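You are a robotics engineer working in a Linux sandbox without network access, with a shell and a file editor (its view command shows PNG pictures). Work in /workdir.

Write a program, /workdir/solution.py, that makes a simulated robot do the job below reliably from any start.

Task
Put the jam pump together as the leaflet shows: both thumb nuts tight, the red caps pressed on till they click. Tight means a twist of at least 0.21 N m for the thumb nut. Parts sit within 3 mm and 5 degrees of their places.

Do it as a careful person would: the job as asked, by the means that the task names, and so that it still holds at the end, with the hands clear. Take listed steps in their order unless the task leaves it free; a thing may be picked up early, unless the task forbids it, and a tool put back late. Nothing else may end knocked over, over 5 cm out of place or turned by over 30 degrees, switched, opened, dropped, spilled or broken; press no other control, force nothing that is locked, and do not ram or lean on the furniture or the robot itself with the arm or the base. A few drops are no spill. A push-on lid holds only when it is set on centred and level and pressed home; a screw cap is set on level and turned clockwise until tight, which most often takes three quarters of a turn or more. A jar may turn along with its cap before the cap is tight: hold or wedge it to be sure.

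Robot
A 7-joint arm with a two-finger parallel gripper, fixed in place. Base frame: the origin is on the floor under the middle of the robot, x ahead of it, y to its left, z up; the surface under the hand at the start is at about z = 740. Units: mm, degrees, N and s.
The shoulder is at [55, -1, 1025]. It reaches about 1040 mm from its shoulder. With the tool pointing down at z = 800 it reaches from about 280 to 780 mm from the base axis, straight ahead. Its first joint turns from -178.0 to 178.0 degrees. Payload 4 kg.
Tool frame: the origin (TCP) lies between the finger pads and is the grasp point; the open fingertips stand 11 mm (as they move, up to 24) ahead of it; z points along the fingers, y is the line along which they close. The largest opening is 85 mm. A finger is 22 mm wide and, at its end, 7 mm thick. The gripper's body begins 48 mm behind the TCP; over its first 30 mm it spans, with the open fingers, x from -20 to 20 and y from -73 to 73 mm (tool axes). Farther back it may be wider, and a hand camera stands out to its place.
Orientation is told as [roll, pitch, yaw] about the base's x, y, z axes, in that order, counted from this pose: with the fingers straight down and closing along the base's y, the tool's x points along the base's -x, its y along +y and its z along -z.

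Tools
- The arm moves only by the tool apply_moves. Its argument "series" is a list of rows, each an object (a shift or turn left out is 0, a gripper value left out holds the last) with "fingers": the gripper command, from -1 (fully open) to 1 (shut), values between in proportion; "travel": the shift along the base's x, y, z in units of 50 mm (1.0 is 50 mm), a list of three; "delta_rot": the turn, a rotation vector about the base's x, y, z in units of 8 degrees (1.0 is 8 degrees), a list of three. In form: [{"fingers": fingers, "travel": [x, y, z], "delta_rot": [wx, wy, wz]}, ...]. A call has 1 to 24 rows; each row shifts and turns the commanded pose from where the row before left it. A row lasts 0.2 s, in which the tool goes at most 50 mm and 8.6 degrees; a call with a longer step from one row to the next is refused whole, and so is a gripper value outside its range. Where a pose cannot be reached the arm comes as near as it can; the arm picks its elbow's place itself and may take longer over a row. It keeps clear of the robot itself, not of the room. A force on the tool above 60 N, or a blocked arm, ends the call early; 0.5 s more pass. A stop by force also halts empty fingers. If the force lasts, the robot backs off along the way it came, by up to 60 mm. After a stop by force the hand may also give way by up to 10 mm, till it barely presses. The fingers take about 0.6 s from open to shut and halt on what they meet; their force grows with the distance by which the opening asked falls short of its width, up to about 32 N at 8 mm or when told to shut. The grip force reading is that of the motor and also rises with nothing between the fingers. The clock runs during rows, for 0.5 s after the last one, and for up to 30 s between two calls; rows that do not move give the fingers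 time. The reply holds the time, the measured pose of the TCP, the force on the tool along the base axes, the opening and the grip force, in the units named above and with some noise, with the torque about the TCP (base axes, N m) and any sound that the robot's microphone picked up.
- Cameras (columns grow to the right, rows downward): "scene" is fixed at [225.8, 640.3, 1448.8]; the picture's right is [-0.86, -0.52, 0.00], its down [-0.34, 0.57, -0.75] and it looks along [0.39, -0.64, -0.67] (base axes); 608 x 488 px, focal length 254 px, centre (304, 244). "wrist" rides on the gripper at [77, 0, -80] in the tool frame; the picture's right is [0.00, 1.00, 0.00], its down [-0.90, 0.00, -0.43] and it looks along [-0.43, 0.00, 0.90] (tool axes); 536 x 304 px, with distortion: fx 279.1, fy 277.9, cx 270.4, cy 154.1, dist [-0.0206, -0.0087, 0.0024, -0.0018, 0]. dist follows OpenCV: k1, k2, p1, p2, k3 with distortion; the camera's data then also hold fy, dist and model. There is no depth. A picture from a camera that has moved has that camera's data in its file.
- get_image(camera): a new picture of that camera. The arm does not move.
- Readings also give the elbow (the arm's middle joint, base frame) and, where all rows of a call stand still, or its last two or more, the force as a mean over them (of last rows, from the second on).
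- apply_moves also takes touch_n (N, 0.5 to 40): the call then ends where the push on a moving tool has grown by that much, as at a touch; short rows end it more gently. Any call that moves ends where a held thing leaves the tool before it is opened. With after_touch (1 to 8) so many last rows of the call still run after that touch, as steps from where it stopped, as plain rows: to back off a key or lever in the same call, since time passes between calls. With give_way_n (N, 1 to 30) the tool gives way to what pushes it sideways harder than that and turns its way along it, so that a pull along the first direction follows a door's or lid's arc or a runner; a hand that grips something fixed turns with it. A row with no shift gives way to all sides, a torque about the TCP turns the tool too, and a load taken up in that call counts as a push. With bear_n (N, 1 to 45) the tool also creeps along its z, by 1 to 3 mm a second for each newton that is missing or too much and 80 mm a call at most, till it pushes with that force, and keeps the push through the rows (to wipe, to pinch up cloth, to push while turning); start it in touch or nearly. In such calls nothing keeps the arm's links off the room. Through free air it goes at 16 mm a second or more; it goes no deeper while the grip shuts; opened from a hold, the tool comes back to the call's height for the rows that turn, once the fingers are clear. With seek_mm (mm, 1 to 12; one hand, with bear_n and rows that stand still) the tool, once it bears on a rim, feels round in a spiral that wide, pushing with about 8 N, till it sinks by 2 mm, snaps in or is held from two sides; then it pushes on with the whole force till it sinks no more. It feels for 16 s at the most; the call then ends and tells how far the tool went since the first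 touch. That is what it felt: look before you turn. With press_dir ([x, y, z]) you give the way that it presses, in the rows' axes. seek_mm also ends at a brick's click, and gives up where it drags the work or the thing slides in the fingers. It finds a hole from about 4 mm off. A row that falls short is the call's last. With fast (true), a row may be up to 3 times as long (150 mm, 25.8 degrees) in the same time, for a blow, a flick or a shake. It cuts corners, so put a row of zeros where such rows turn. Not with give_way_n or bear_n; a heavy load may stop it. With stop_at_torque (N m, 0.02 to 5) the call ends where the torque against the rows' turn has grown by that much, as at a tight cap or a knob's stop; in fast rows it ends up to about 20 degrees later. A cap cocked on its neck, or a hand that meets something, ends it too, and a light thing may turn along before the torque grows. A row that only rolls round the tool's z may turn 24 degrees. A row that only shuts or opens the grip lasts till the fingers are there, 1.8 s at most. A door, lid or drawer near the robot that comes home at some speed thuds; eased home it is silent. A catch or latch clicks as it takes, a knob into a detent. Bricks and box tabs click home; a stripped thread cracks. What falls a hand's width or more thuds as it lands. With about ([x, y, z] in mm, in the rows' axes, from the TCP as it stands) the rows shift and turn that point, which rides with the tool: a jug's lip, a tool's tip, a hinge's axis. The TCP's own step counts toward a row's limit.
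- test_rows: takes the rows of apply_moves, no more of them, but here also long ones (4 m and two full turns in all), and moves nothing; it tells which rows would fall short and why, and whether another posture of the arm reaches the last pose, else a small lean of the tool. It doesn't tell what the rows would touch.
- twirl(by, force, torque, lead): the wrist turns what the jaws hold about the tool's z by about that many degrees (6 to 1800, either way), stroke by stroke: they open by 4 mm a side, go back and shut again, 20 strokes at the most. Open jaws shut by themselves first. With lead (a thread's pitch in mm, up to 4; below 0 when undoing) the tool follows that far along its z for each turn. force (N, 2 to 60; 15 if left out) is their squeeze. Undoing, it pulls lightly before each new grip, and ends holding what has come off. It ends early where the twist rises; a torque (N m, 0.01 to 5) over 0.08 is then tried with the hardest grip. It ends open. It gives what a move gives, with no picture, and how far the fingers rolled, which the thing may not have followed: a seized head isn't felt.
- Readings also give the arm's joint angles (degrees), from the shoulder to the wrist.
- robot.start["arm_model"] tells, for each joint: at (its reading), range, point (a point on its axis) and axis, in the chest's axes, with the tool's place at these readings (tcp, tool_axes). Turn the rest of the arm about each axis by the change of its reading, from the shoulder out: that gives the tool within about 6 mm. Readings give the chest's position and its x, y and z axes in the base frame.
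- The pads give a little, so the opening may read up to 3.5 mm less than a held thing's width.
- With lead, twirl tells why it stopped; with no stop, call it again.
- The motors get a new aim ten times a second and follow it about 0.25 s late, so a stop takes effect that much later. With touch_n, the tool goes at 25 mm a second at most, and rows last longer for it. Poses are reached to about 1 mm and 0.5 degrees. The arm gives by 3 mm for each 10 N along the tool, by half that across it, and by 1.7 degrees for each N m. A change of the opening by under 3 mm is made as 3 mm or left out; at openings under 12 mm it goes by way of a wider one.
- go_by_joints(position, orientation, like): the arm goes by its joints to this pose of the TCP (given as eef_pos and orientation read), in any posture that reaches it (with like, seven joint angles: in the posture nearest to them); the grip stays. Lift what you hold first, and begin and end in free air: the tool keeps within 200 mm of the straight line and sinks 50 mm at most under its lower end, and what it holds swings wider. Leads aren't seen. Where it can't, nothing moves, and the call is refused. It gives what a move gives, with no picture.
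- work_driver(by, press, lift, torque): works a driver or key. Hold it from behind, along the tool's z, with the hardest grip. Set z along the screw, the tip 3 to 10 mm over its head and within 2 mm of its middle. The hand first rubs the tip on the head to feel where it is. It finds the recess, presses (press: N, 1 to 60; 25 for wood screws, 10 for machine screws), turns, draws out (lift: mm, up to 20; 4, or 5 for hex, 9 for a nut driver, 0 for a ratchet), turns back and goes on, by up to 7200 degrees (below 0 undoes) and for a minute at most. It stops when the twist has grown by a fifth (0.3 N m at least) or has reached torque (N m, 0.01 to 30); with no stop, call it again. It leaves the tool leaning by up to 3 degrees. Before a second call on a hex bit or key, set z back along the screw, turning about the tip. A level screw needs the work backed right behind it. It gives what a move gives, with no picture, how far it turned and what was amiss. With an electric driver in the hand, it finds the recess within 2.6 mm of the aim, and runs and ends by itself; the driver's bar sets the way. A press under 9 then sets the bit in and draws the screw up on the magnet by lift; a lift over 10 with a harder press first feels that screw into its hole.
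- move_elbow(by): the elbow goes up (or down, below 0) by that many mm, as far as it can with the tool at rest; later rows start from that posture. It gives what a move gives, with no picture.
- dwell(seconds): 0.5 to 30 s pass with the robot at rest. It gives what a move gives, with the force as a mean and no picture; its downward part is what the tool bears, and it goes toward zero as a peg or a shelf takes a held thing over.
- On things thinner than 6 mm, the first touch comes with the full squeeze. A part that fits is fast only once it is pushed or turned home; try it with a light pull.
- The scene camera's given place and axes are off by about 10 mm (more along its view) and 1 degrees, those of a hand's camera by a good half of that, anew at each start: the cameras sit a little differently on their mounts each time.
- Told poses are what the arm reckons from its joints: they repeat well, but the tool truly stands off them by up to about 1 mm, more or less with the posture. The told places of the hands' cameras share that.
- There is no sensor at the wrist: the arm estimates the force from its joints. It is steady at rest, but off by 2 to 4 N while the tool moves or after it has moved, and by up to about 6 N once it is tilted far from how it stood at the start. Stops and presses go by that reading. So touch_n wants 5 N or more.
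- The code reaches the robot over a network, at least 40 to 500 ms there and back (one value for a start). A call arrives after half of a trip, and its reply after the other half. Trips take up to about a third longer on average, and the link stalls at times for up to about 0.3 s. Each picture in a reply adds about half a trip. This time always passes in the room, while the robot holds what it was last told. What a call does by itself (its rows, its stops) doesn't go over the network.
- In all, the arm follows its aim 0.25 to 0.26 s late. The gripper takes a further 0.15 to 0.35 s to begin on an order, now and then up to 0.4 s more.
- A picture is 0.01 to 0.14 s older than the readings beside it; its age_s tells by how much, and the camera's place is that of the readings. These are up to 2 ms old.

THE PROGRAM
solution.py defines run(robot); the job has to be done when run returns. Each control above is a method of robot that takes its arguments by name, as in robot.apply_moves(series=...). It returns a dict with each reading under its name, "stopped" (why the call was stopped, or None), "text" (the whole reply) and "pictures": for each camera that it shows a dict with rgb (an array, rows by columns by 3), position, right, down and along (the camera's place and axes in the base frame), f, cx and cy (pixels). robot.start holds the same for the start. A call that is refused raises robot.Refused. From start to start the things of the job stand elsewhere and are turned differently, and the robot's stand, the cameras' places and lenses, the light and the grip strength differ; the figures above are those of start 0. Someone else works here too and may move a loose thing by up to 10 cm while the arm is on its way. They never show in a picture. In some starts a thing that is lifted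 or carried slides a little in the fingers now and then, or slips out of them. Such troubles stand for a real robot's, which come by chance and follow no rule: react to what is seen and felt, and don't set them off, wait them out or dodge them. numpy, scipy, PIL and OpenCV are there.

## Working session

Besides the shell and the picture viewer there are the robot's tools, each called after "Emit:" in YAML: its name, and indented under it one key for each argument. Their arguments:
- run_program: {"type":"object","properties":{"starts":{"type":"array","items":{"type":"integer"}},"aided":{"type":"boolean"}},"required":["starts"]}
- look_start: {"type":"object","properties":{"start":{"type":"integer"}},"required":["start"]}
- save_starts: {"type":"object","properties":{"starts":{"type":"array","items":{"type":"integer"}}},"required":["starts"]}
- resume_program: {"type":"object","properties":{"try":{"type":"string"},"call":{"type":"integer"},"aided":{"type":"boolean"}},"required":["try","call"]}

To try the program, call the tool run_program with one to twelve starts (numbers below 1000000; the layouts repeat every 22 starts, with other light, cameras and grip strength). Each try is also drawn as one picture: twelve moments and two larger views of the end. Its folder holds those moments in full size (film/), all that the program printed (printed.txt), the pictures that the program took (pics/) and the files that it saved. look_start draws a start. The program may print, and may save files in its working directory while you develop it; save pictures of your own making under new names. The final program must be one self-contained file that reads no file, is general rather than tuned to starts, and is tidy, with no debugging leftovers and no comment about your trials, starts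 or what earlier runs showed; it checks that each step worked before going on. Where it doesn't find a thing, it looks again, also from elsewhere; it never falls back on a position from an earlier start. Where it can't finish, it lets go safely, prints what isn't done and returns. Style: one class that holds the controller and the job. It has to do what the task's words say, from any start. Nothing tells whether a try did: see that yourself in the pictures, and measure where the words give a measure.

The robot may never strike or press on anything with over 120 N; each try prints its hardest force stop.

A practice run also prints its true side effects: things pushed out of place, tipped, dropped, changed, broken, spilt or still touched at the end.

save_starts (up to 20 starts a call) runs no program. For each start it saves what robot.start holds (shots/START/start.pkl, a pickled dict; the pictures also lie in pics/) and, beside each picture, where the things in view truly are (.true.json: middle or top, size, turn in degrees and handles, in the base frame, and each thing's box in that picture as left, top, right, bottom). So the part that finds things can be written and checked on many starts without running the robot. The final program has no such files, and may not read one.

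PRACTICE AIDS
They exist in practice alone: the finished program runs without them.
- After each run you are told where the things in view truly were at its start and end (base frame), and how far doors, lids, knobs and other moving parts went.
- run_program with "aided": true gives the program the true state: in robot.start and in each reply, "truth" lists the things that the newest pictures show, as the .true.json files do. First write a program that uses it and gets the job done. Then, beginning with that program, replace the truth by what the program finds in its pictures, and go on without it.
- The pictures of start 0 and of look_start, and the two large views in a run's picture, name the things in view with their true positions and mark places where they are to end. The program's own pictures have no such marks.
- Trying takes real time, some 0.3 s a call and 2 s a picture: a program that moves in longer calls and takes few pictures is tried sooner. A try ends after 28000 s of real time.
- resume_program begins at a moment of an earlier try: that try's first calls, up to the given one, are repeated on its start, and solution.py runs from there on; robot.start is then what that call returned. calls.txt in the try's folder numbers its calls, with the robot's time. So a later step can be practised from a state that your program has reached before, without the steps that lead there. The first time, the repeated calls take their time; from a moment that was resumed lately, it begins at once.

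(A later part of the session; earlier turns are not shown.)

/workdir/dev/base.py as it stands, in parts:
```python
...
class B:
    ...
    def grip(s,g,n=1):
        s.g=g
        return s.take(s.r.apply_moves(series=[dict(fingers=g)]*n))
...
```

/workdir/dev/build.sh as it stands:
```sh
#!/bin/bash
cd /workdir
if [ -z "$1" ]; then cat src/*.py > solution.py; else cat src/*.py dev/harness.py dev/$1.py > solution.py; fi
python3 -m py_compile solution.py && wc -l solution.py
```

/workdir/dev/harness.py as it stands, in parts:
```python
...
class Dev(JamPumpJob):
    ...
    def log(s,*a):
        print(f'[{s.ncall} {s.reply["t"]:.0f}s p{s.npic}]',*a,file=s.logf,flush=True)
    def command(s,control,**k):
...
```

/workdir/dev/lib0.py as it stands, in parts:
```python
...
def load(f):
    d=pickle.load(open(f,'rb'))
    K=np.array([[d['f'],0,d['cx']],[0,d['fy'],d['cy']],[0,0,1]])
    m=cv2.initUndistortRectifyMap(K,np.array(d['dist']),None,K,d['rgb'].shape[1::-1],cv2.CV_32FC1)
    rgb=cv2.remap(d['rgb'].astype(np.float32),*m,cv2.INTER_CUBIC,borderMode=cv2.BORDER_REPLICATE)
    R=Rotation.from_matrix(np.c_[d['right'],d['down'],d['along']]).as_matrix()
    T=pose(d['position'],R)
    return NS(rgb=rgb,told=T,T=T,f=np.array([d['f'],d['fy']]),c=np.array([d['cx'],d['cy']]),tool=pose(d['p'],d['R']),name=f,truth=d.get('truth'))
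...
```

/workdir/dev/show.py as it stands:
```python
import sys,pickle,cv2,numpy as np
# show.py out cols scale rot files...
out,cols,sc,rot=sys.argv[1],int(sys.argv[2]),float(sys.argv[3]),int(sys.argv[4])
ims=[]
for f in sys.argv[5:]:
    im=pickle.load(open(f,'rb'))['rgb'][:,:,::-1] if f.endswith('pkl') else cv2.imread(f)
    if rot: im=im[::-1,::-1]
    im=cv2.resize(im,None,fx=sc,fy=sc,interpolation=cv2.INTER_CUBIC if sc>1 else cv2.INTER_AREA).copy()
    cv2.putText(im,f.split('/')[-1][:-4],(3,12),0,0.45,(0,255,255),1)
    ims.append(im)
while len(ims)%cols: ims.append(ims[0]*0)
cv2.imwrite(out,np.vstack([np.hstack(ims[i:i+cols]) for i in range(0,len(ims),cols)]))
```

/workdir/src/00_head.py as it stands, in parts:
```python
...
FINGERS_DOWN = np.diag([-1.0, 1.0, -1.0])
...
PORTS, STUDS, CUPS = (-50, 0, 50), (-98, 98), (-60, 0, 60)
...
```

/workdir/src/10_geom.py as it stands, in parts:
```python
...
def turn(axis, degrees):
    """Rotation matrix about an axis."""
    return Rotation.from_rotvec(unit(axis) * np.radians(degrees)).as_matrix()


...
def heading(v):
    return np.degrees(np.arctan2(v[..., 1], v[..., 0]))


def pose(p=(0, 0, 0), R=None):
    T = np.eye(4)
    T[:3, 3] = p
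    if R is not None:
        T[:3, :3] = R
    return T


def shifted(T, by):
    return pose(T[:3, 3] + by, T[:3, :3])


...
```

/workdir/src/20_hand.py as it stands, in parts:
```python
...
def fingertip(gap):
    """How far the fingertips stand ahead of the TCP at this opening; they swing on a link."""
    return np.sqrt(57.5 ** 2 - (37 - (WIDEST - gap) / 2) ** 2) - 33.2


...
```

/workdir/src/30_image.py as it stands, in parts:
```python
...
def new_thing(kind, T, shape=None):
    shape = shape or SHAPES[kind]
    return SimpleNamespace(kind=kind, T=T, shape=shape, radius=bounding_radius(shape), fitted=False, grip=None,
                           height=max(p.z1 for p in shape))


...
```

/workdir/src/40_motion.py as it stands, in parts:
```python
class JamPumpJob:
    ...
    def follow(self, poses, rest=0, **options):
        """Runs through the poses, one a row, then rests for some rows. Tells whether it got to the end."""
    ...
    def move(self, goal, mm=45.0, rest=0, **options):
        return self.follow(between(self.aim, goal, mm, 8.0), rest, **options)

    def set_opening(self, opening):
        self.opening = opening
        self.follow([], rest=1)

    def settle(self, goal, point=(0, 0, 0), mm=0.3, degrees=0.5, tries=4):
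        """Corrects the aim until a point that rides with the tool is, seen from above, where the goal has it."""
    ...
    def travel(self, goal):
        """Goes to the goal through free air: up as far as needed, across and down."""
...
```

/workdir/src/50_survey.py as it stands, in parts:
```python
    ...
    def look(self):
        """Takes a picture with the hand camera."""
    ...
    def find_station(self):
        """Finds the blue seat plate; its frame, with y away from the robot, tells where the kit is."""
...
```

View /tmp/a.png

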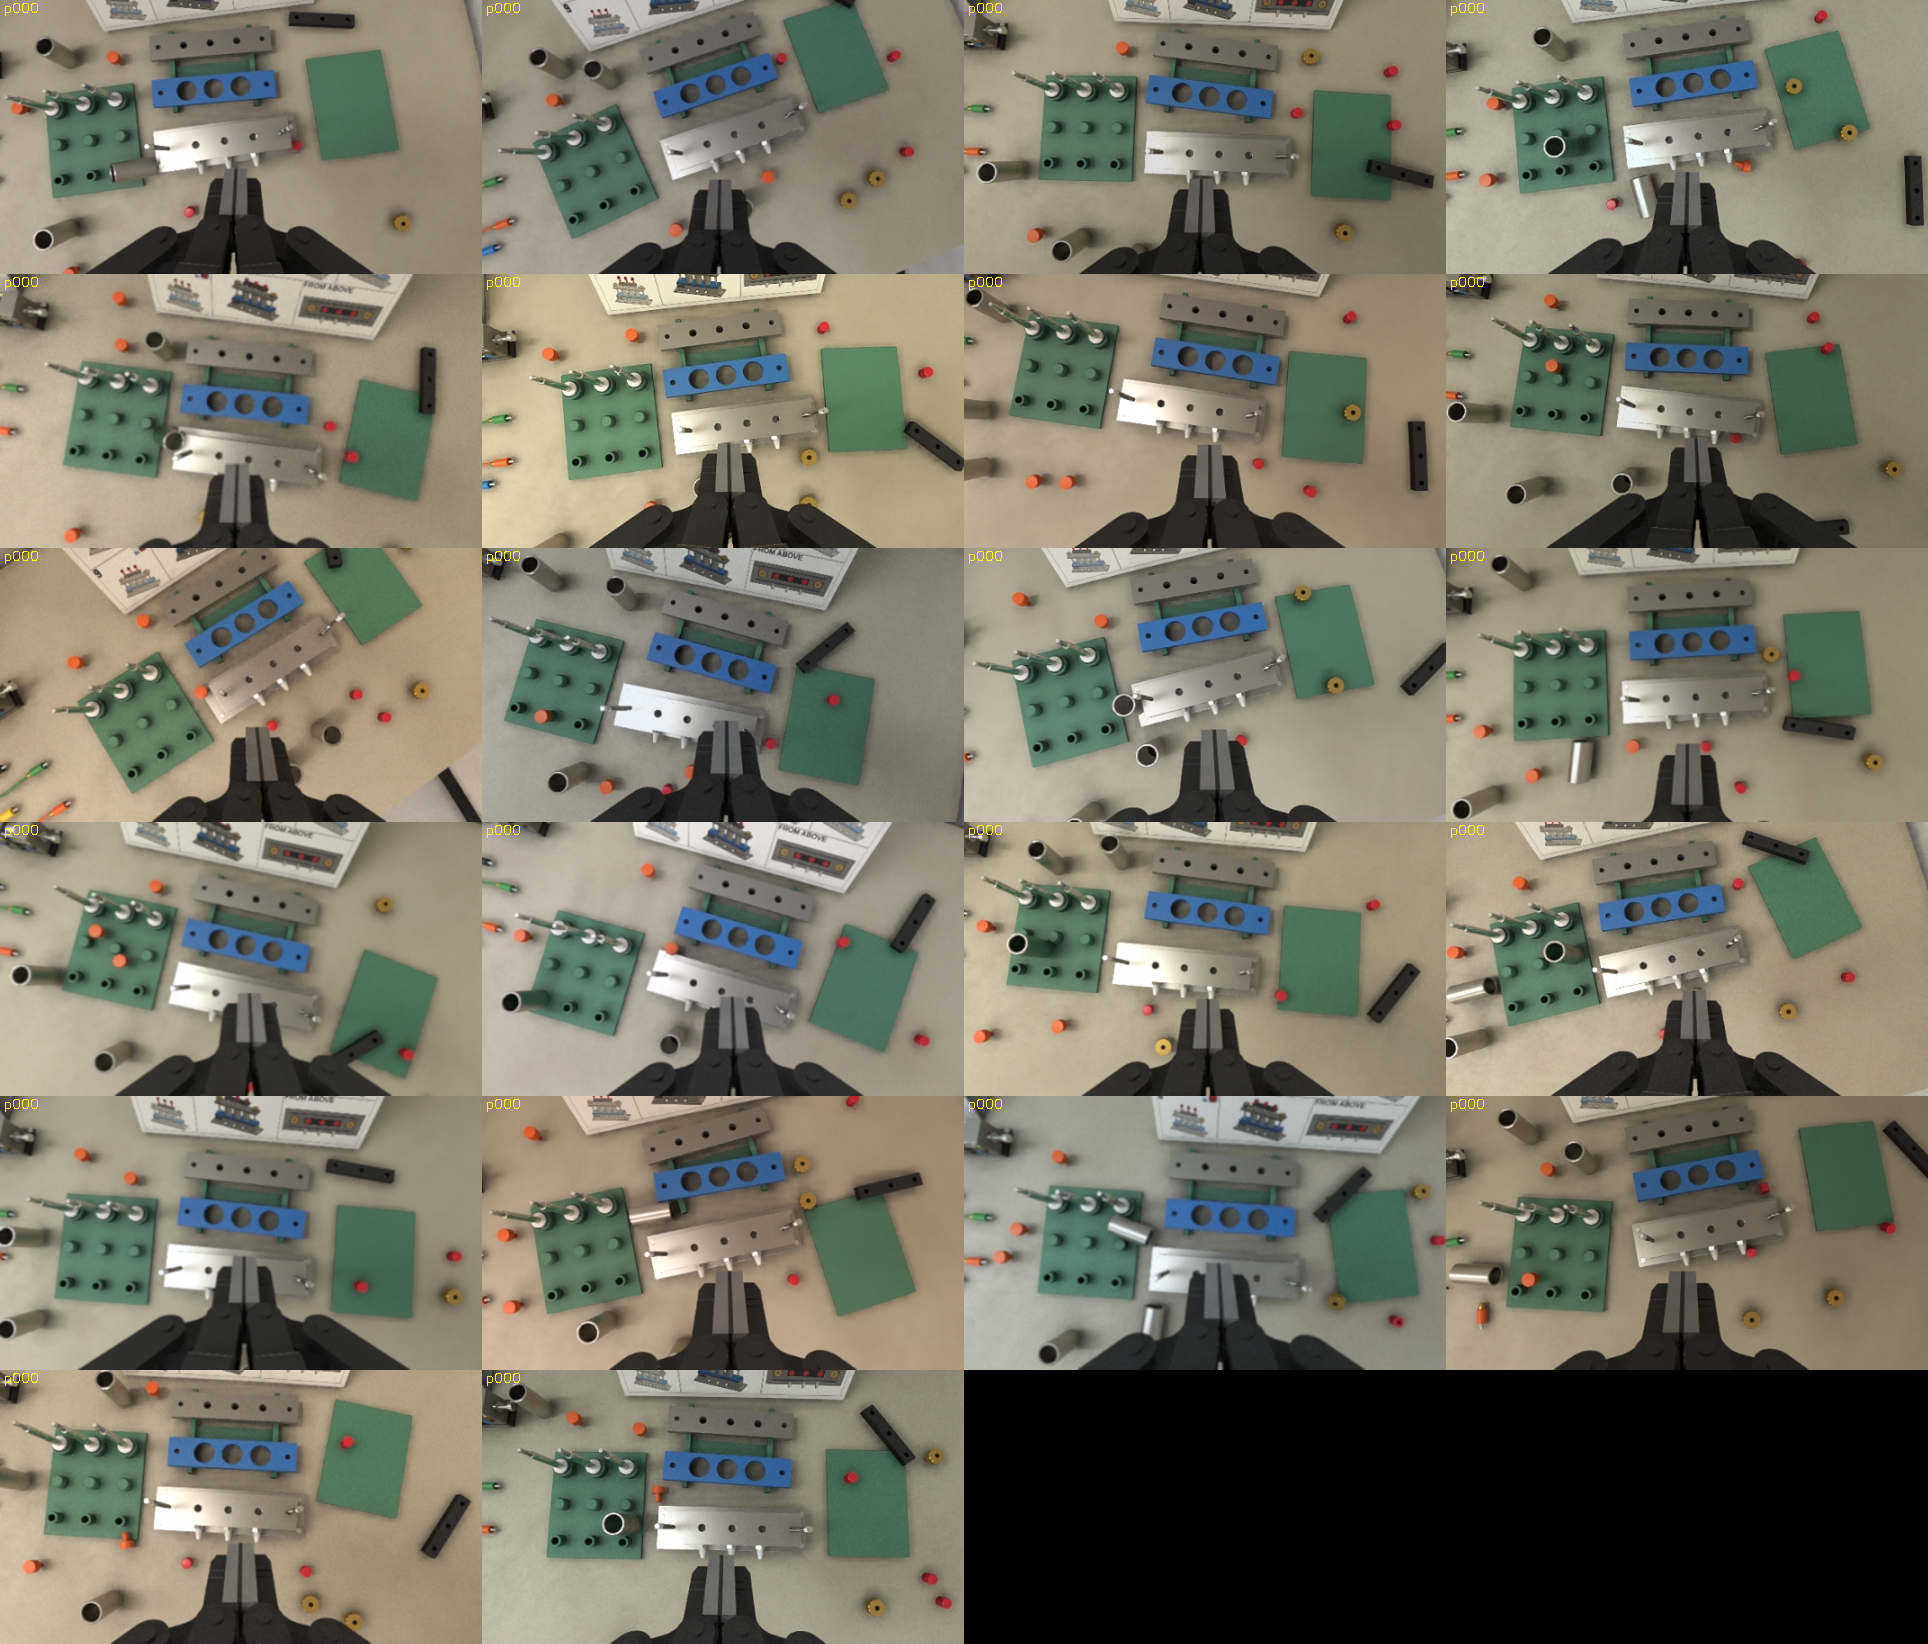

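```bash
cd /workdir && cat > dev/j_mech.py <<'EOF'
class Job(Dev):
    MAXCALLS=420; MAXSIM=900; MAXREAL=1100
    def down(s,yaw,pitch=0): return turn(Z,yaw)@FINGERS_DOWN@turn(Y,pitch)
    def pick(s,th,width,tipz,yaw,pitch=0,centre=False):
        p=th.T[:3,3]; 
        def at(y):
            R=s.down(y,pitch); return pose(np.r_[p[:2],p[2]+tipz]-R[:,2]*fingertip(width),R)
        s.opening=min(85,width+18)
        y0=yaw+(90 if yaw<180 else -90) if centre else yaw
        s.travel(shifted(at(y0),Z*70)); s.move(at(y0)); s.settle(at(y0))
        if centre:
            s.set_opening(0); s.set_opening(width+10); s.move(at(yaw)); s.settle(at(yaw))
        s.look()
        s.set_opening(0); s.log('GRIP',th.kind,s.gap)
        s.held=th; th.grip=inv(at(yaw))@th.T
        s.move(shifted(s.aim,Z*60))
    def place(s,th,x,z,entry,yaw,short=0,push=8,spin=False):
        goal=s.body.T@pose((x,0,z))
        if spin:
            now=heading((goal@inv(th.grip))[:3,1]); goal=goal@pose(R=turn(Z,yaw+90-now))
        T=goal@inv(th.grip)
        H=shifted(T,Z*(entry+5))
        s.travel(shifted(H,Z*20)); s.move(H); s.settle(H,th.grip[:3,3]); s.look()
        A=s.aim.copy()
        ok=s.move(shifted(A,-Z*(entry+5-short+(0 if short else 3))),mm=10,touch_n=push)
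        left=s.tool[2,3]-T[2,3]; s.log('INSERT',th.kind,ok,'left',round(left,1))
        if left>short+3:
            s.follow([],rest=3,bear_n=12,seek_mm=3); s.log(s.reply['text'][-400:])
            left=s.tool[2,3]-T[2,3]; s.log('SEEK left',round(left,1))
            if left>short+2:
                s.move(shifted(s.aim,-Z*(left-short+3)),mm=10,touch_n=push); left=s.tool[2,3]-T[2,3]; s.log('AGAIN left',round(left,1))
        s.look()
        th.T=goal
    def release(s,extra=12,up=50):
        s.set_opening(min(85,s.gap+extra)); s.held=None; s.move(shifted(s.aim,Z*up)); s.look()
    def run(s):
        s.find_station(); S=s.station
        N=lambda k,x,y,z,yaw=0: new_thing(k,pose((x,y,740+z),turn(Z,yaw)))
        s.body=N('body',574.7,-99.5,0,-90); seat=N('seat plate',667.5,-75.6,14,-89.5); clamp=N('clamp plate',755.4,-74.9,14,-90)
        pist=[N('piston',680.5,y,6) for y in (90,150,210)]
        valves=[N('check valve',449,86,0),N('check valve',767,87,0)]
        cyl=[N('cylinder',411,-41,0),N('cylinder',403,266,0),N('cylinder',481,-15,0)]
        caps=[N('rod cap',628,-459,0),N('rod cap',740,-275,0),N('rod cap',473,-92,0)]
        nuts=[N('thumb nut',417,-191,0),N('thumb nut',500,-204,0)]; yoke=N('yoke bar',486,-448,3,-133)
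        valves.append(N('check valve',VX,VY,0))
        s.things=[new_thing('leaflet',S@pose((0,150,0),turn(X,50))),s.body,seat,clamp,yoke]+pist+valves+cyl+caps+nuts
        for gap in (0,23,50):
            s.opening=gap; T=pose((400,120,740+fingertip(gap)+8),s.down(180)); s.travel(shifted(T,Z*20)); s.move(T)
            s.move(shifted(T,-Z*16),mm=2,touch_n=5); s.follow([],rest=2); s.log('TOUCH',gap,s.gap,s.tool[2,3]-740,fingertip(gap),s.force); s.move(shifted(T,Z*20))
        s.pick(seat,52,0,90,15); s.place(seat,0,46,94,90); s.release(up=100)
        for th,x in zip(valves,PORTS):
            s.pick(th,23,21,90,centre=True); s.place(th,x,30,16,90,short=6.5,spin=True); s.release()
        for th,x in zip(cyl,PORTS):
            s.pick(th,36,45,90,centre=True); s.place(th,x,46,12,90,spin=True); s.release()
        for th,x in zip(pist,PORTS):
            s.pick(th,12,68,90,centre=True); s.place(th,x,58,58,90,spin=True); s.release()
        s.pick(clamp,48,0,90); s.place(clamp,0,116,55,90); s.release()
        th=nuts[0]; s.pick(th,30,9,90,centre=True); s.place(th,98,126,14,90,spin=True,short=11)
EOF
awk '/^== 5 /,/^== 6 /' dev/list.txt | grep valve; python3 -c "
import pickle
for i in range(9):
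  d=pickle.load(open(f'runs/008_start5/p00{i}.pkl','rb'))
  print([t['centre'] for t in d['truth'] if t['name']=='check valve'])
"
```

```text
   check valve [449.0, 86.0, 754.0] [23.0, 23.0, 28.0] 161.0 0 {}
   check valve [753.0, 245.0, 754.0] [23.0, 23.0, 28.0] 116.0 0 {}
   check valve [767.0, 87.0, 754.0] [23.0, 23.0, 28.0] 123.0 0 {}
[[449.0, 86.0, 754.0], [767.0, 87.0, 754.0], [753.0, 245.0, 754.0]]
[[449.0, 86.0, 754.0], [767.0, 87.0, 754.0]]
[[449.0, 86.0, 754.0], [767.0, 87.0, 754.0]]
[[449.0, 86.0, 754.0], [767.0, 87.0, 754.0]]
[[449.0, 86.0, 754.0], [767.0, 87.0, 754.0]]
[[449.0, 86.0, 754.0], [767.0, 87.0, 754.0], [753.0, 245.0, 754.0]]
[[449.0, 86.0, 754.0], [767.0, 87.0, 754.0]]
[[449.0, 86.0, 754.0], [767.0, 87.0, 754.0]]
[[449.0, 86.0, 754.0], [767.0, 87.0, 754.0], [753.0, 245.0, 754.0]]
```

```bash
cd /workdir && python3 - <<'EOF'
s=open('dev/j_mech.py').read()
s=s.replace("VX,VY","753,245")
s=s.replace("s.pick(th,23,21,90,centre=True); s.place","s.pick(th,23,21,*((90,0,True) if x==-50 else (190,20,False))); s.place")
s=s.replace("        th=nuts[0]; s.pick(th,30,9,90,centre=True); s.place(th,98,126,14,90,spin=True,short=11)\n","""        for th,x in zip(nuts,STUDS):
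            s.pick(th,30,9,90,centre=True); s.place(th,x,126,14,180,spin=True,short=11)
            s.move(shifted(s.aim,-Z*10),mm=3,touch_n=5)
            for k in range(3):
                r=s.command('twirl',by=1800,force=15,torque=0.3,lead=1.25); s.log(r['text']); s.aim=s.tool.copy(); s.opening=s.gap; s.look()
                if r['stopped']: break
            s.release(0)
        s.pick(yoke,24,3,-133+360); s.place(yoke,0,148,23,90,spin=False); s.release()
        for th,x in zip(caps,PORTS):
            s.pick(th,19,4,*((90,0,True) if x==50 else (150,20,False))); s.place(th,x,160,11,90,spin=True,push=25); s.release()
""")
s=s.replace("s.pick(seat,52,0,90,15)","s.pick(seat,52,0,90.5,15)")
open('dev/j_mech.py','w').write(s)
EOF
dev/build.sh j_mech
```

```text
695 solution.py
```

Emit:
run_program:
  starts: [5]
  aided: true

```text
start 5: the program ran to its end; ended at 888 s after 418 calls; force stops 1, the hardest at 64 N; side effects: none; picture: runs/010_start5/film.png
truly, at the start (base frame, mm): seat plate middle [668.0, -76.0, 759.0], turned -90.0 degrees; clamp plate middle [756.0, -75.0, 759.0], turned -90.0 degrees; yoke bar middle [486.0, -448.0, 749.0], turned -133.0 degrees; check valve middle [449.0, 86.0, 754.0], turned 161.0 degrees; cylinder middle [411.0, -41.0, 775.0], turned -68.0 degrees; piston middle [681.0, 210.0, 802.0], turned -90.0 degrees; check valve middle [767.0, 87.0, 754.0], turned 123.0 degrees; cylinder middle [403.0, 266.0, 775.0], turned 94.0 degrees; piston middle [681.0, 150.0, 802.0], turned -90.0 degrees; check valve middle [753.0, 245.0, 754.0], turned 116.0 degrees; cylinder middle [481.0, -15.0, 775.0], turned 176.0 degrees; piston middle [681.0, 90.0, 802.0], turned -90.0 degrees; rod cap middle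 [628.0, -459.0, 748.0], turned 63.0 degrees; rod cap middle [740.0, -275.0, 748.0], turned 111.0 degrees; rod cap middle [473.0, -92.0, 748.0], turned -65.0 degrees; thumb nut middle [417.0, -191.0, 750.0], turned -10.0 degrees
truly, at the end (base frame, mm): seat plate middle [576.0, -100.0, 791.0], turned -90.0 degrees; clamp plate middle [785.0, -75.0, 759.0], turned -93.0 degrees; yoke bar middle [577.0, -101.0, 896.0], turned -91.0 degrees; cylinder middle [576.0, -50.0, 821.0], turned -68.0 degrees; piston middle [575.0, -151.0, 854.0], turned -90.0 degrees; cylinder middle [576.0, -101.0, 821.0], turned 98.0 degrees; cylinder middle [575.0, -150.0, 821.0], turned 175.0 degrees; rod cap middle [576.0, -50.0, 910.0], turned 10.0 degrees; rod cap middle [577.0, -101.0, 912.0], turned 51.0 degrees; rod cap middle [575.0, -151.0, 911.0], turned -65.0 degrees; thumb nut middle [575.0, -2.0, 876.0], turned 77.0 degrees; thumb nut middle [575.0, -198.0, 876.0], turned 74.0 degrees; plate rest middle [733.0, -74.0, 747.0], turned -91.0 degrees; parts board middle [594.0, -331.0, 743.0], turned -95.0 degrees; leaflet middle [915.0, -76.0, 873.0], turned -91.0 degrees; peg board middle [615.0, 150.0, 752.0], turned -90.0 degrees
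real 1051 cpu 5 pics 75 {'go_by_joints': 5, 'apply_moves': 575, 'get_image': 72, 'twirl': 396} 08:19:20
```

```bash
cd /workdir && grep -v '   \. ' runs/010_start5/log.txt | cut -c1-400 | grep -v '^\(elbow\|chest\|joint\|t:\|eef\|orient\|force\|ft_\|finger\|gripper\)'; grep -n 'twirl\|60 N\|above' runs/010_start5/log.txt | cut -c1-500
```

```text
[7 16s p1] TOUCH 0 0.0 23.600000000000023 24.036352085016738 [ 0.29 -1.83  1.81]
[12 22s p1] TOUCH 23 22.8 23.600000000000023 23.986099709632235 [ 0.92 -0.32  1.13]
[17 28s p1] TOUCH 50 50.0 20.600000000000023 20.892513345194082 [0.03 0.23 0.57]
[25 40s p2] GRIP seat plate 52.0
[34 50s p3] INSERT seat plate False left 77.3
[35 58s p3]  [5.6, 44.0, 15.0, 90.9, 2.6, 45.1, -86.8]
the tool went since the first touch: [-0.6, -0.6, -53.2]
stopped in row 3: it sank and bears again, or is held from two sides; the commanded pose is now the measured one
[35 58s p3] SEEK left 2.2
[36 59s p3] AGAIN left 2.2
[52 78s p6] GRIP check valve 22.8
[57 85s p7] INSERT check valve True left 6.6
[69 99s p10] GRIP check valve 22.4
[77 108s p11] INSERT check valve True left 6.4
[89 121s p14] GRIP check valve 22.8
[98 132s p15] INSERT check valve True left 6.0
[116 153s p18] GRIP cylinder 35.5
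[121 159s p19] INSERT cylinder True left 0.1
[140 182s p22] GRIP cylinder 36.0
[148 192s p23] INSERT cylinder True left 0.1
[164 212s p26] GRIP cylinder 36.0
[171 220s p27] INSERT cylinder True left -0.1
[187 240s p30] GRIP piston 12.1
[193 249s p31] INSERT piston True left -3.6
[212 270s p34] GRIP piston 12.1
[217 279s p35] INSERT piston True left 0.2
[234 300s p38] GRIP piston 12.1
[243 313s p39] INSERT piston False left -0.2
[255 326s p42] GRIP clamp plate 47.9
[264 336s p43] INSERT clamp plate False left 56.9
[265 353s p43] rce: [0.12, -0.12, 7.52]
the tool went since the first touch: [-0.3, -2.0, 0.0]
[265 353s p43] SEEK left 56.8
[266 354s p43] AGAIN left 57.0
[285 376s p46] GRIP thumb nut 29.6
[291 384s p47] INSERT thumb nut True left 10.6
[294 449s p48] t: 449.2
mean force: [-0.27, -1.23, 0.89]
strokes: 6
[296 510s p49] t: 509.5
mean force: [0.49, 0.24, -0.35]
strokes: 5
[298 563s p50] t: 563.3
mean force: [0.25, -1.15, -1.38]
strokes: 5
stopped: the twist at the wrist rose to the torque asked for
[315 584s p53] GRIP thumb nut 29.2
[324 594s p54] INSERT thumb nut True left 11.2
[327 660s p55] t: 660.3
mean force: [0.5, -0.21, 0.38]
stops so far: 1, the hardest at 64 N
strokes: 6
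[329 734s p56] t: 733.8
mean force: [-0.59, -0.94, 0.59]
stops so far: 1, the hardest at 64 N
strokes: 6
[331 774s p57] t: 774.2
mean force: [0.47, -0.11, -0.84]
stops so far: 1, the hardest at 64 N
strokes: 4
stopped: the twist at the wrist rose to the torque asked for
[343 788s p60] GRIP yoke bar 24.0
[352 799s p61] INSERT yoke bar False left 2.2
[364 812s p64] GRIP rod cap 18.9
[371 821s p65] INSERT rod cap True left -3.3
[380 830s p68] GRIP rod cap 18.9
[386 838s p69] INSERT rod cap True left 2.8
[403 858s p72] GRIP rod cap 18.9
[412 867s p73] INSERT rod cap True left 3.4
[413 884s p73] -0.05, 0.11]
the tool went since the first touch: [0.2, -1.9, 0.1]
stops so far: 1, the hardest at 64 N
[413 884s p73] SEEK left 3.4
[414 885s p73] AGAIN left 2.4
342:[294 449s p48]   . twirl 0 {'by': 1800, 'force': 15, 'torque': 0.3, 'lead': 1.25} [574.6, -1.7, 904.5] [0.1, 0.0, -20.3] F [-0.27 -1.23  0.89] T [0.31, -0.08, 0.11] gap 44.4 0.1 q3 54.0 q7 -170.5 {'fingers rolled': 920.0, 'strokes': 6}
358:[296 510s p49]   . twirl 0 {'by': 1800, 'force': 15, 'torque': 0.3, 'lead': 1.25} [574.8, -1.8, 903.6] [0.0, 0.3, -20.3] F [ 0.49  0.24 -0.35] T [-0.04, 0.04, 0.02] gap 44.4 0.0 q3 51.6 q7 -172.0 {'fingers rolled': 720.0, 'strokes': 5}
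374:[298 563s p50]   . twirl 0 {'by': 1800, 'force': 15, 'torque': 0.3, 'lead': 1.25} [574.6, -1.6, 903.0] [0.2, 0.4, 60.2] F [ 0.25 -1.15 -1.38] T [0.05, 0.02, 0.09] gap 44.4 0.1 q3 30.8 q7 -103.1 {'fingers rolled': 501.0, 'strokes': 5}
420:[327 660s p55]   . twirl 0 {'by': 1800, 'force': 15, 'torque': 0.3, 'lead': 1.25} [575.1, -197.6, 904.1] [0.0, 0.3, -30.3] F [ 0.5  -0.21  0.38] T [0.1, 0.04, 0.04] gap 44.4 0.0 q3 51.2 q7 -162.7 {'stops so far': '1, the hardest at 64 N', 'fingers rolled': 930.0, 'strokes': 6}
437:[329 734s p56]   . twirl 0 {'by': 1800, 'force': 15, 'torque': 0.3, 'lead': 1.25} [575.5, -198.1, 901.5] [0.1, 0.2, -30.4] F [-0.59 -0.94  0.59] T [0.13, -0.11, 0.07] gap 44.4 0.1 q3 50.1 q7 -163.1 {'stops so far': '1, the hardest at 64 N', 'fingers rolled': 900.0, 'strokes': 6}
454:[331 774s p57]   . twirl 0 {'by': 1800, 'force': 15, 'torque': 0.3, 'lead': 1.25} [575.4, -197.4, 901.2] [0.7, 0.1, 57.7] F [ 0.47 -0.11 -0.84] T [0.09, -0.11, -0.02] gap 44.4 0.1 q3 29.0 q7 -86.2 {'stops so far': '1, the hardest at 64 N', 'fingers rolled': 322.0, 'strokes': 4}
```

View /workdir/runs/010_start5/film.png

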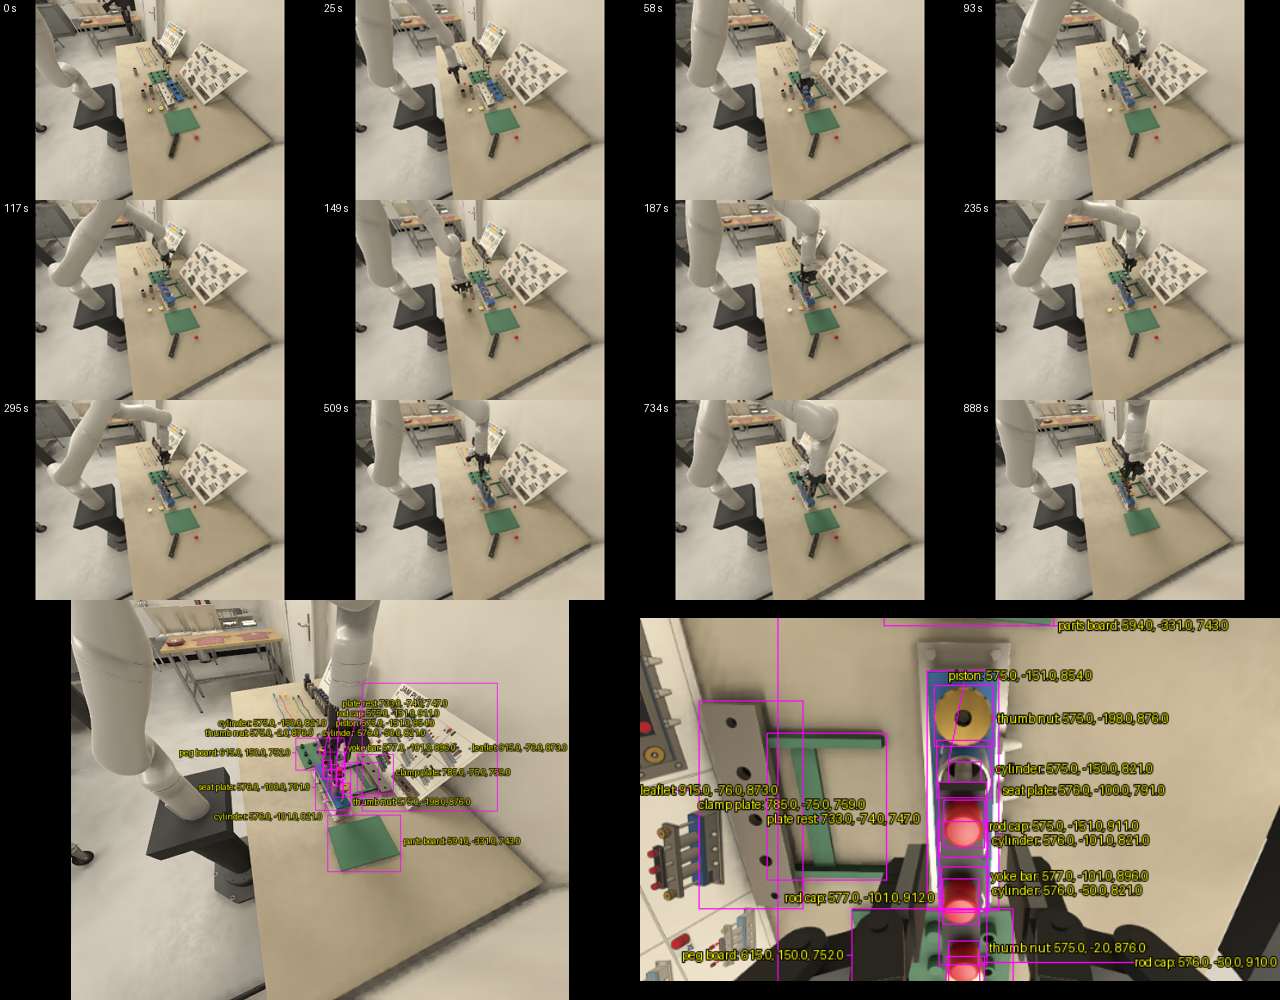

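```bash
cd /workdir && f=runs/010_start5/log.txt; sel(){ grep '   \. ' $f | awk -v a=$1 -v b=$2 '{n=substr($1,2)+0; if(n>=a&&n<=b) print}' | grep -v ' pic$' | sed 's/q3.*q7 [-0-9.]*//' | cut -c1-260; echo; }; sel 31 38; sel 191 195; sel 216 217; sel 242 243; sel 262 266; sel 289 294;  sel 350 353; sel 369 373; sel 384 388; sel 411 414; grep -n 'hardest' $f | head -2 | cut -c1-400; grep -o "'sound[^,]*,\|'heard[^,]*,\|click[^,]*" $f | sort | uniq -c; python3 dev/show.py /tmp/a.png 4 0.9 0 runs/010_start5/p0{01,02,03,05,06,08,17,18,20,29,30,34,38,40,41,42,43,45,46,49,59,60,63,64}.pkl
```

```text
[31 46s p2]   . apply 1  [575.1, -93.9, 903.7] [0.0, 15.0, 90.0] F [0.4 0.1 0.8] T [0.05, -0.06, 0.13] gap 52.0 40.7  
[32 47s p2]   . apply 1  [574.9, -94.0, 906.1] [0.0, 14.9, 90.0] F [-0.3  1.4 -0.7] T [-0.13, -0.08, 0.06] gap 52.0 40.8  
[34 50s p3]   . apply 11 {'touch_n': 8} [574.6, -94.5, 883.1] [-0.3, 15.3, 89.8] F [ 0.9  1.2 -1.5] T [-0.09, 0.16, 0.06] gap 52.0 40.5  {'stopped in row 4': "TOUCH"}
[35 58s p3]   . apply 3 {'bear_n': 12, 'seek_mm': 3} [574.7, -95.4, 808.0] [0.1, 12.2, 89.9] F [-0.13  3.89  2.21] T [0.15, -0.06, 0.23] gap 52.0 40.9  {'the tool went since the first touch': [-0.6, -0.6, -53.2], 'stopped in row 3': 'it sank and bears again, o
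[36 59s p3]   . apply 1 {'touch_n': 8} [574.7, -95.4, 808.0] [0.1, 12.3, 89.9] F [-0.2  0.1  0.9] T [0.1, -0.06, 0.22] gap 52.0 40.4  {'stopped in row 1': "TOUCH"}
[38 60s p4]   . apply 1  [574.7, -95.4, 808.0] [0.1, 12.3, 89.9] F [ 0.07 -0.26  0.67] T [0.08, -0.06, 0.22] gap 63.9 0.1  

[191 246s p30]   . apply 1  [574.4, -49.2, 952.8] [-0.1, 0.1, 90.1] F [0.8 1.2 0. ] T [-0.12, 0.02, 0.19] gap 0.0 32.7  
[193 249s p31]   . apply 7 {'touch_n': 8} [574.5, -49.3, 886.7] [-0.1, 0.1, 90.1] F [0.3 0.6 1.6] T [0.06, 0.04, 0.07] gap 0.0 32.4  
[195 250s p32]   . apply 1  [574.4, -49.2, 886.7] [-0.1, 0.1, 90.1] F [0.37 0.55 1.64] T [0.05, 0.05, 0.07] gap 12.1 0.1  

[217 279s p35]   . apply 7 {'touch_n': 8} [574.7, -99.5, 890.5] [0.2, -0.1, 90.1] F [-1.7  0.2  6.1] T [0.07, 0.01, 0.2] gap 12.1 40.4  

[243 313s p39]   . apply 7 {'touch_n': 8} [574.4, -149.1, 890.1] [0.0, 0.1, 89.6] F [ 0.6 -0.7  1.3] T [0.11, 0.0, 0.1] gap 12.1 40.5  {'stopped in row 7': "TOUCH"}

[262 334s p42]   . apply 1  [574.3, -100.4, 937.7] [0.0, -0.2, 90.1] F [ 0.9 -0.3  1.5] T [0.17, 0.08, 0.11] gap 0.0 29.9  
[264 336s p43]   . apply 7 {'touch_n': 8} [574.9, -100.4, 934.1] [0.0, -0.1, 90.1] F [ 0.  -0.6  0.3] T [0.03, 0.07, 0.06] gap 0.0 31.0  {'stopped in row 2': "TOUCH"}
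[265 353s p43]   . apply 3 {'bear_n': 12, 'seek_mm': 3} [574.9, -102.1, 934.0] [-0.4, -0.1, 89.1] F [ 0.12 -0.12  7.52] T [0.49, -0.06, -0.02] gap 0.0 30.6  {'the tool went since the first touch': [-0.3, -2.0, 0.0]}
[266 354s p43]   . apply 6 {'touch_n': 8} [575.3, -102.1, 934.2] [-0.3, 0.0, 89.5] F [-1.2 -0.3  0.1] T [0.26, -0.27, -0.04] gap 0.0 29.1  {'stopped in row 2': "TOUCH"}

[289 383s p46]   . apply 1  [574.9, -1.3, 917.4] [0.0, 0.0, -179.8] F [ 1.1 -0.1 -1.4] T [0.07, 0.16, 0.09] gap 29.6 40.5  
[291 384s p47]   . apply 1 {'touch_n': 8} [575.2, -1.6, 909.1] [0.0, 0.0, -179.8] F [-0.9  0.4  0.4] T [0.02, -0.14, 0.2] gap 29.2 40.7  
[293 386s p48]   . apply 4 {'touch_n': 5} [574.6, -1.5, 906.0] [0.1, 0.0, -179.8] F [-0.2  0.4  1.6] T [-0.05, -0.02, 0.09] gap 29.2 40.4  {'stopped in row 4': "TOUCH"}
[294 449s p48]   . twirl 0 {'by': 1800, 'force': 15, 'torque': 0.3, 'lead': 1.25} [574.6, -1.7, 904.5] [0.1, 0.0, -20.3] F [-0.27 -1.23  0.89] T [0.31, -0.08, 0.11] gap 44.4 0.1  {'fingers rolled': 920.0, 'strokes': 6}

[350 796s p60]   . apply 1  [575.0, -99.7, 943.2] [0.1, 0.0, -89.8] F [-2.3  0.6 -0.9] T [0.0, -0.31, -0.05] gap 24.0 40.9  {'stops so far': '1, the hardest at 64 N'}
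[352 799s p61]   . apply 4 {'touch_n': 8} [575.2, -99.7, 917.1] [0.2, -0.5, -89.8] F [-0.8  0.4  0.9] T [0.06, -0.16, 0.0] gap 24.0 41.0  {'stops so far': '1, the hardest at 64 N', 'stopped in row 4': "TOUCH"}

[369 820s p64]   . apply 1  [574.4, -41.3, 942.5] [-0.2, 20.1, 89.9] F [ 0.5  0.7 -0.2] T [-0.01, 0.09, 0.06] gap 18.9 40.9  {'stops so far': '1, the hardest at 64 N'}
[371 821s p65]   . apply 2 {'touch_n': 25} [574.3, -41.3, 923.4] [-0.2, 20.1, 89.9] F [-0.5  0.7 -0.8] T [0.0, -0.11, 0.29] gap 18.9 40.6  {'stops so far': '1, the hardest at 64 N'}
[373 823s p66]   . apply 1  [574.4, -41.2, 923.7] [-0.2, 20.1, 89.9] F [-0.36  0.67 -0.79] T [-0.01, -0.08, 0.3] gap 31.3 0.2  {'stops so far': '1, the hardest at 64 N'}

[384 836s p68]   . apply 1  [574.7, -91.0, 942.8] [-0.1, 20.4, 90.1] F [-1.4  0.1 -0.6] T [0.16, -0.15, 0.19] gap 18.9 40.6  {'stops so far': '1, the hardest at 64 N'}
[386 838s p69]   . apply 2 {'touch_n': 25} [575.5, -90.8, 929.5] [-0.5, 20.5, 89.9] F [-0.5 -1.1  9.5] T [0.08, 0.08, 0.17] gap 18.9 40.4  {'stops so far': '1, the hardest at 64 N'}
[388 839s p70]   . apply 1  [575.2, -90.8, 928.5] [-0.5, 20.6, 89.9] F [-0.82 -0.19  0.71] T [0.04, -0.11, 0.21] gap 30.8 0.0  {'stops so far': '1, the hardest at 64 N'}

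[412 867s p73]   . apply 2 {'touch_n': 25} [574.8, -149.8, 931.6] [-0.5, 0.3, 90.0] F [-0.7  0.3 10.9] T [0.08, -0.02, 0.13] gap 18.9 40.8  {'stops so far': '1, the hardest at 64 N'}
[413 884s p73]   . apply 3 {'bear_n': 12, 'seek_mm': 3} [575.0, -151.8, 931.6] [-0.3, -0.2, 89.1] F [-0.82 -0.26  7.46] T [0.35, -0.05, 0.11] gap 18.9 40.6  {'the tool went since the first touch': [0.2, -1.9, 0.1], 'stops so far': '1, the hardest at 64 N'}
[414 885s p73]   . apply 1 {'touch_n': 25} [574.9, -152.1, 930.6] [-0.5, 0.1, 90.0] F [-0.8  0.6 15.5] T [0.15, -0.11, 0.24] gap 18.9 40.8  {'heard': 'snap', 'stops so far': '1, the hardest at 64 N'}

397:[306 574s p52]   . apply 1  [509.7, -205.2, 787.4] [0.8, 4.9, -179.4] F [-2.6  0.  -0.3] T [0.16, -0.41, 0.02] gap 48.5 0.1 q3 2.1 q7 30.6 {'stops so far': '1, the hardest at 64 N', 'stopped in row 1': 'the force on the tool passed its limit at 64 N (the readings are from after the stop); the commanded pose is now the measured one'}
398:[307 574s p52]   . apply 1  [508.4, -206.2, 789.0] [0.6, 2.5, -179.5] F [ 0.9  2.1 21.1] T [0.22, -1.45, 0.02] gap 48.5 0.0 q3 3.2 q7 29.5 {'stops so far': '1, the hardest at 64 N'}
      1 'heard': 'snap',
```

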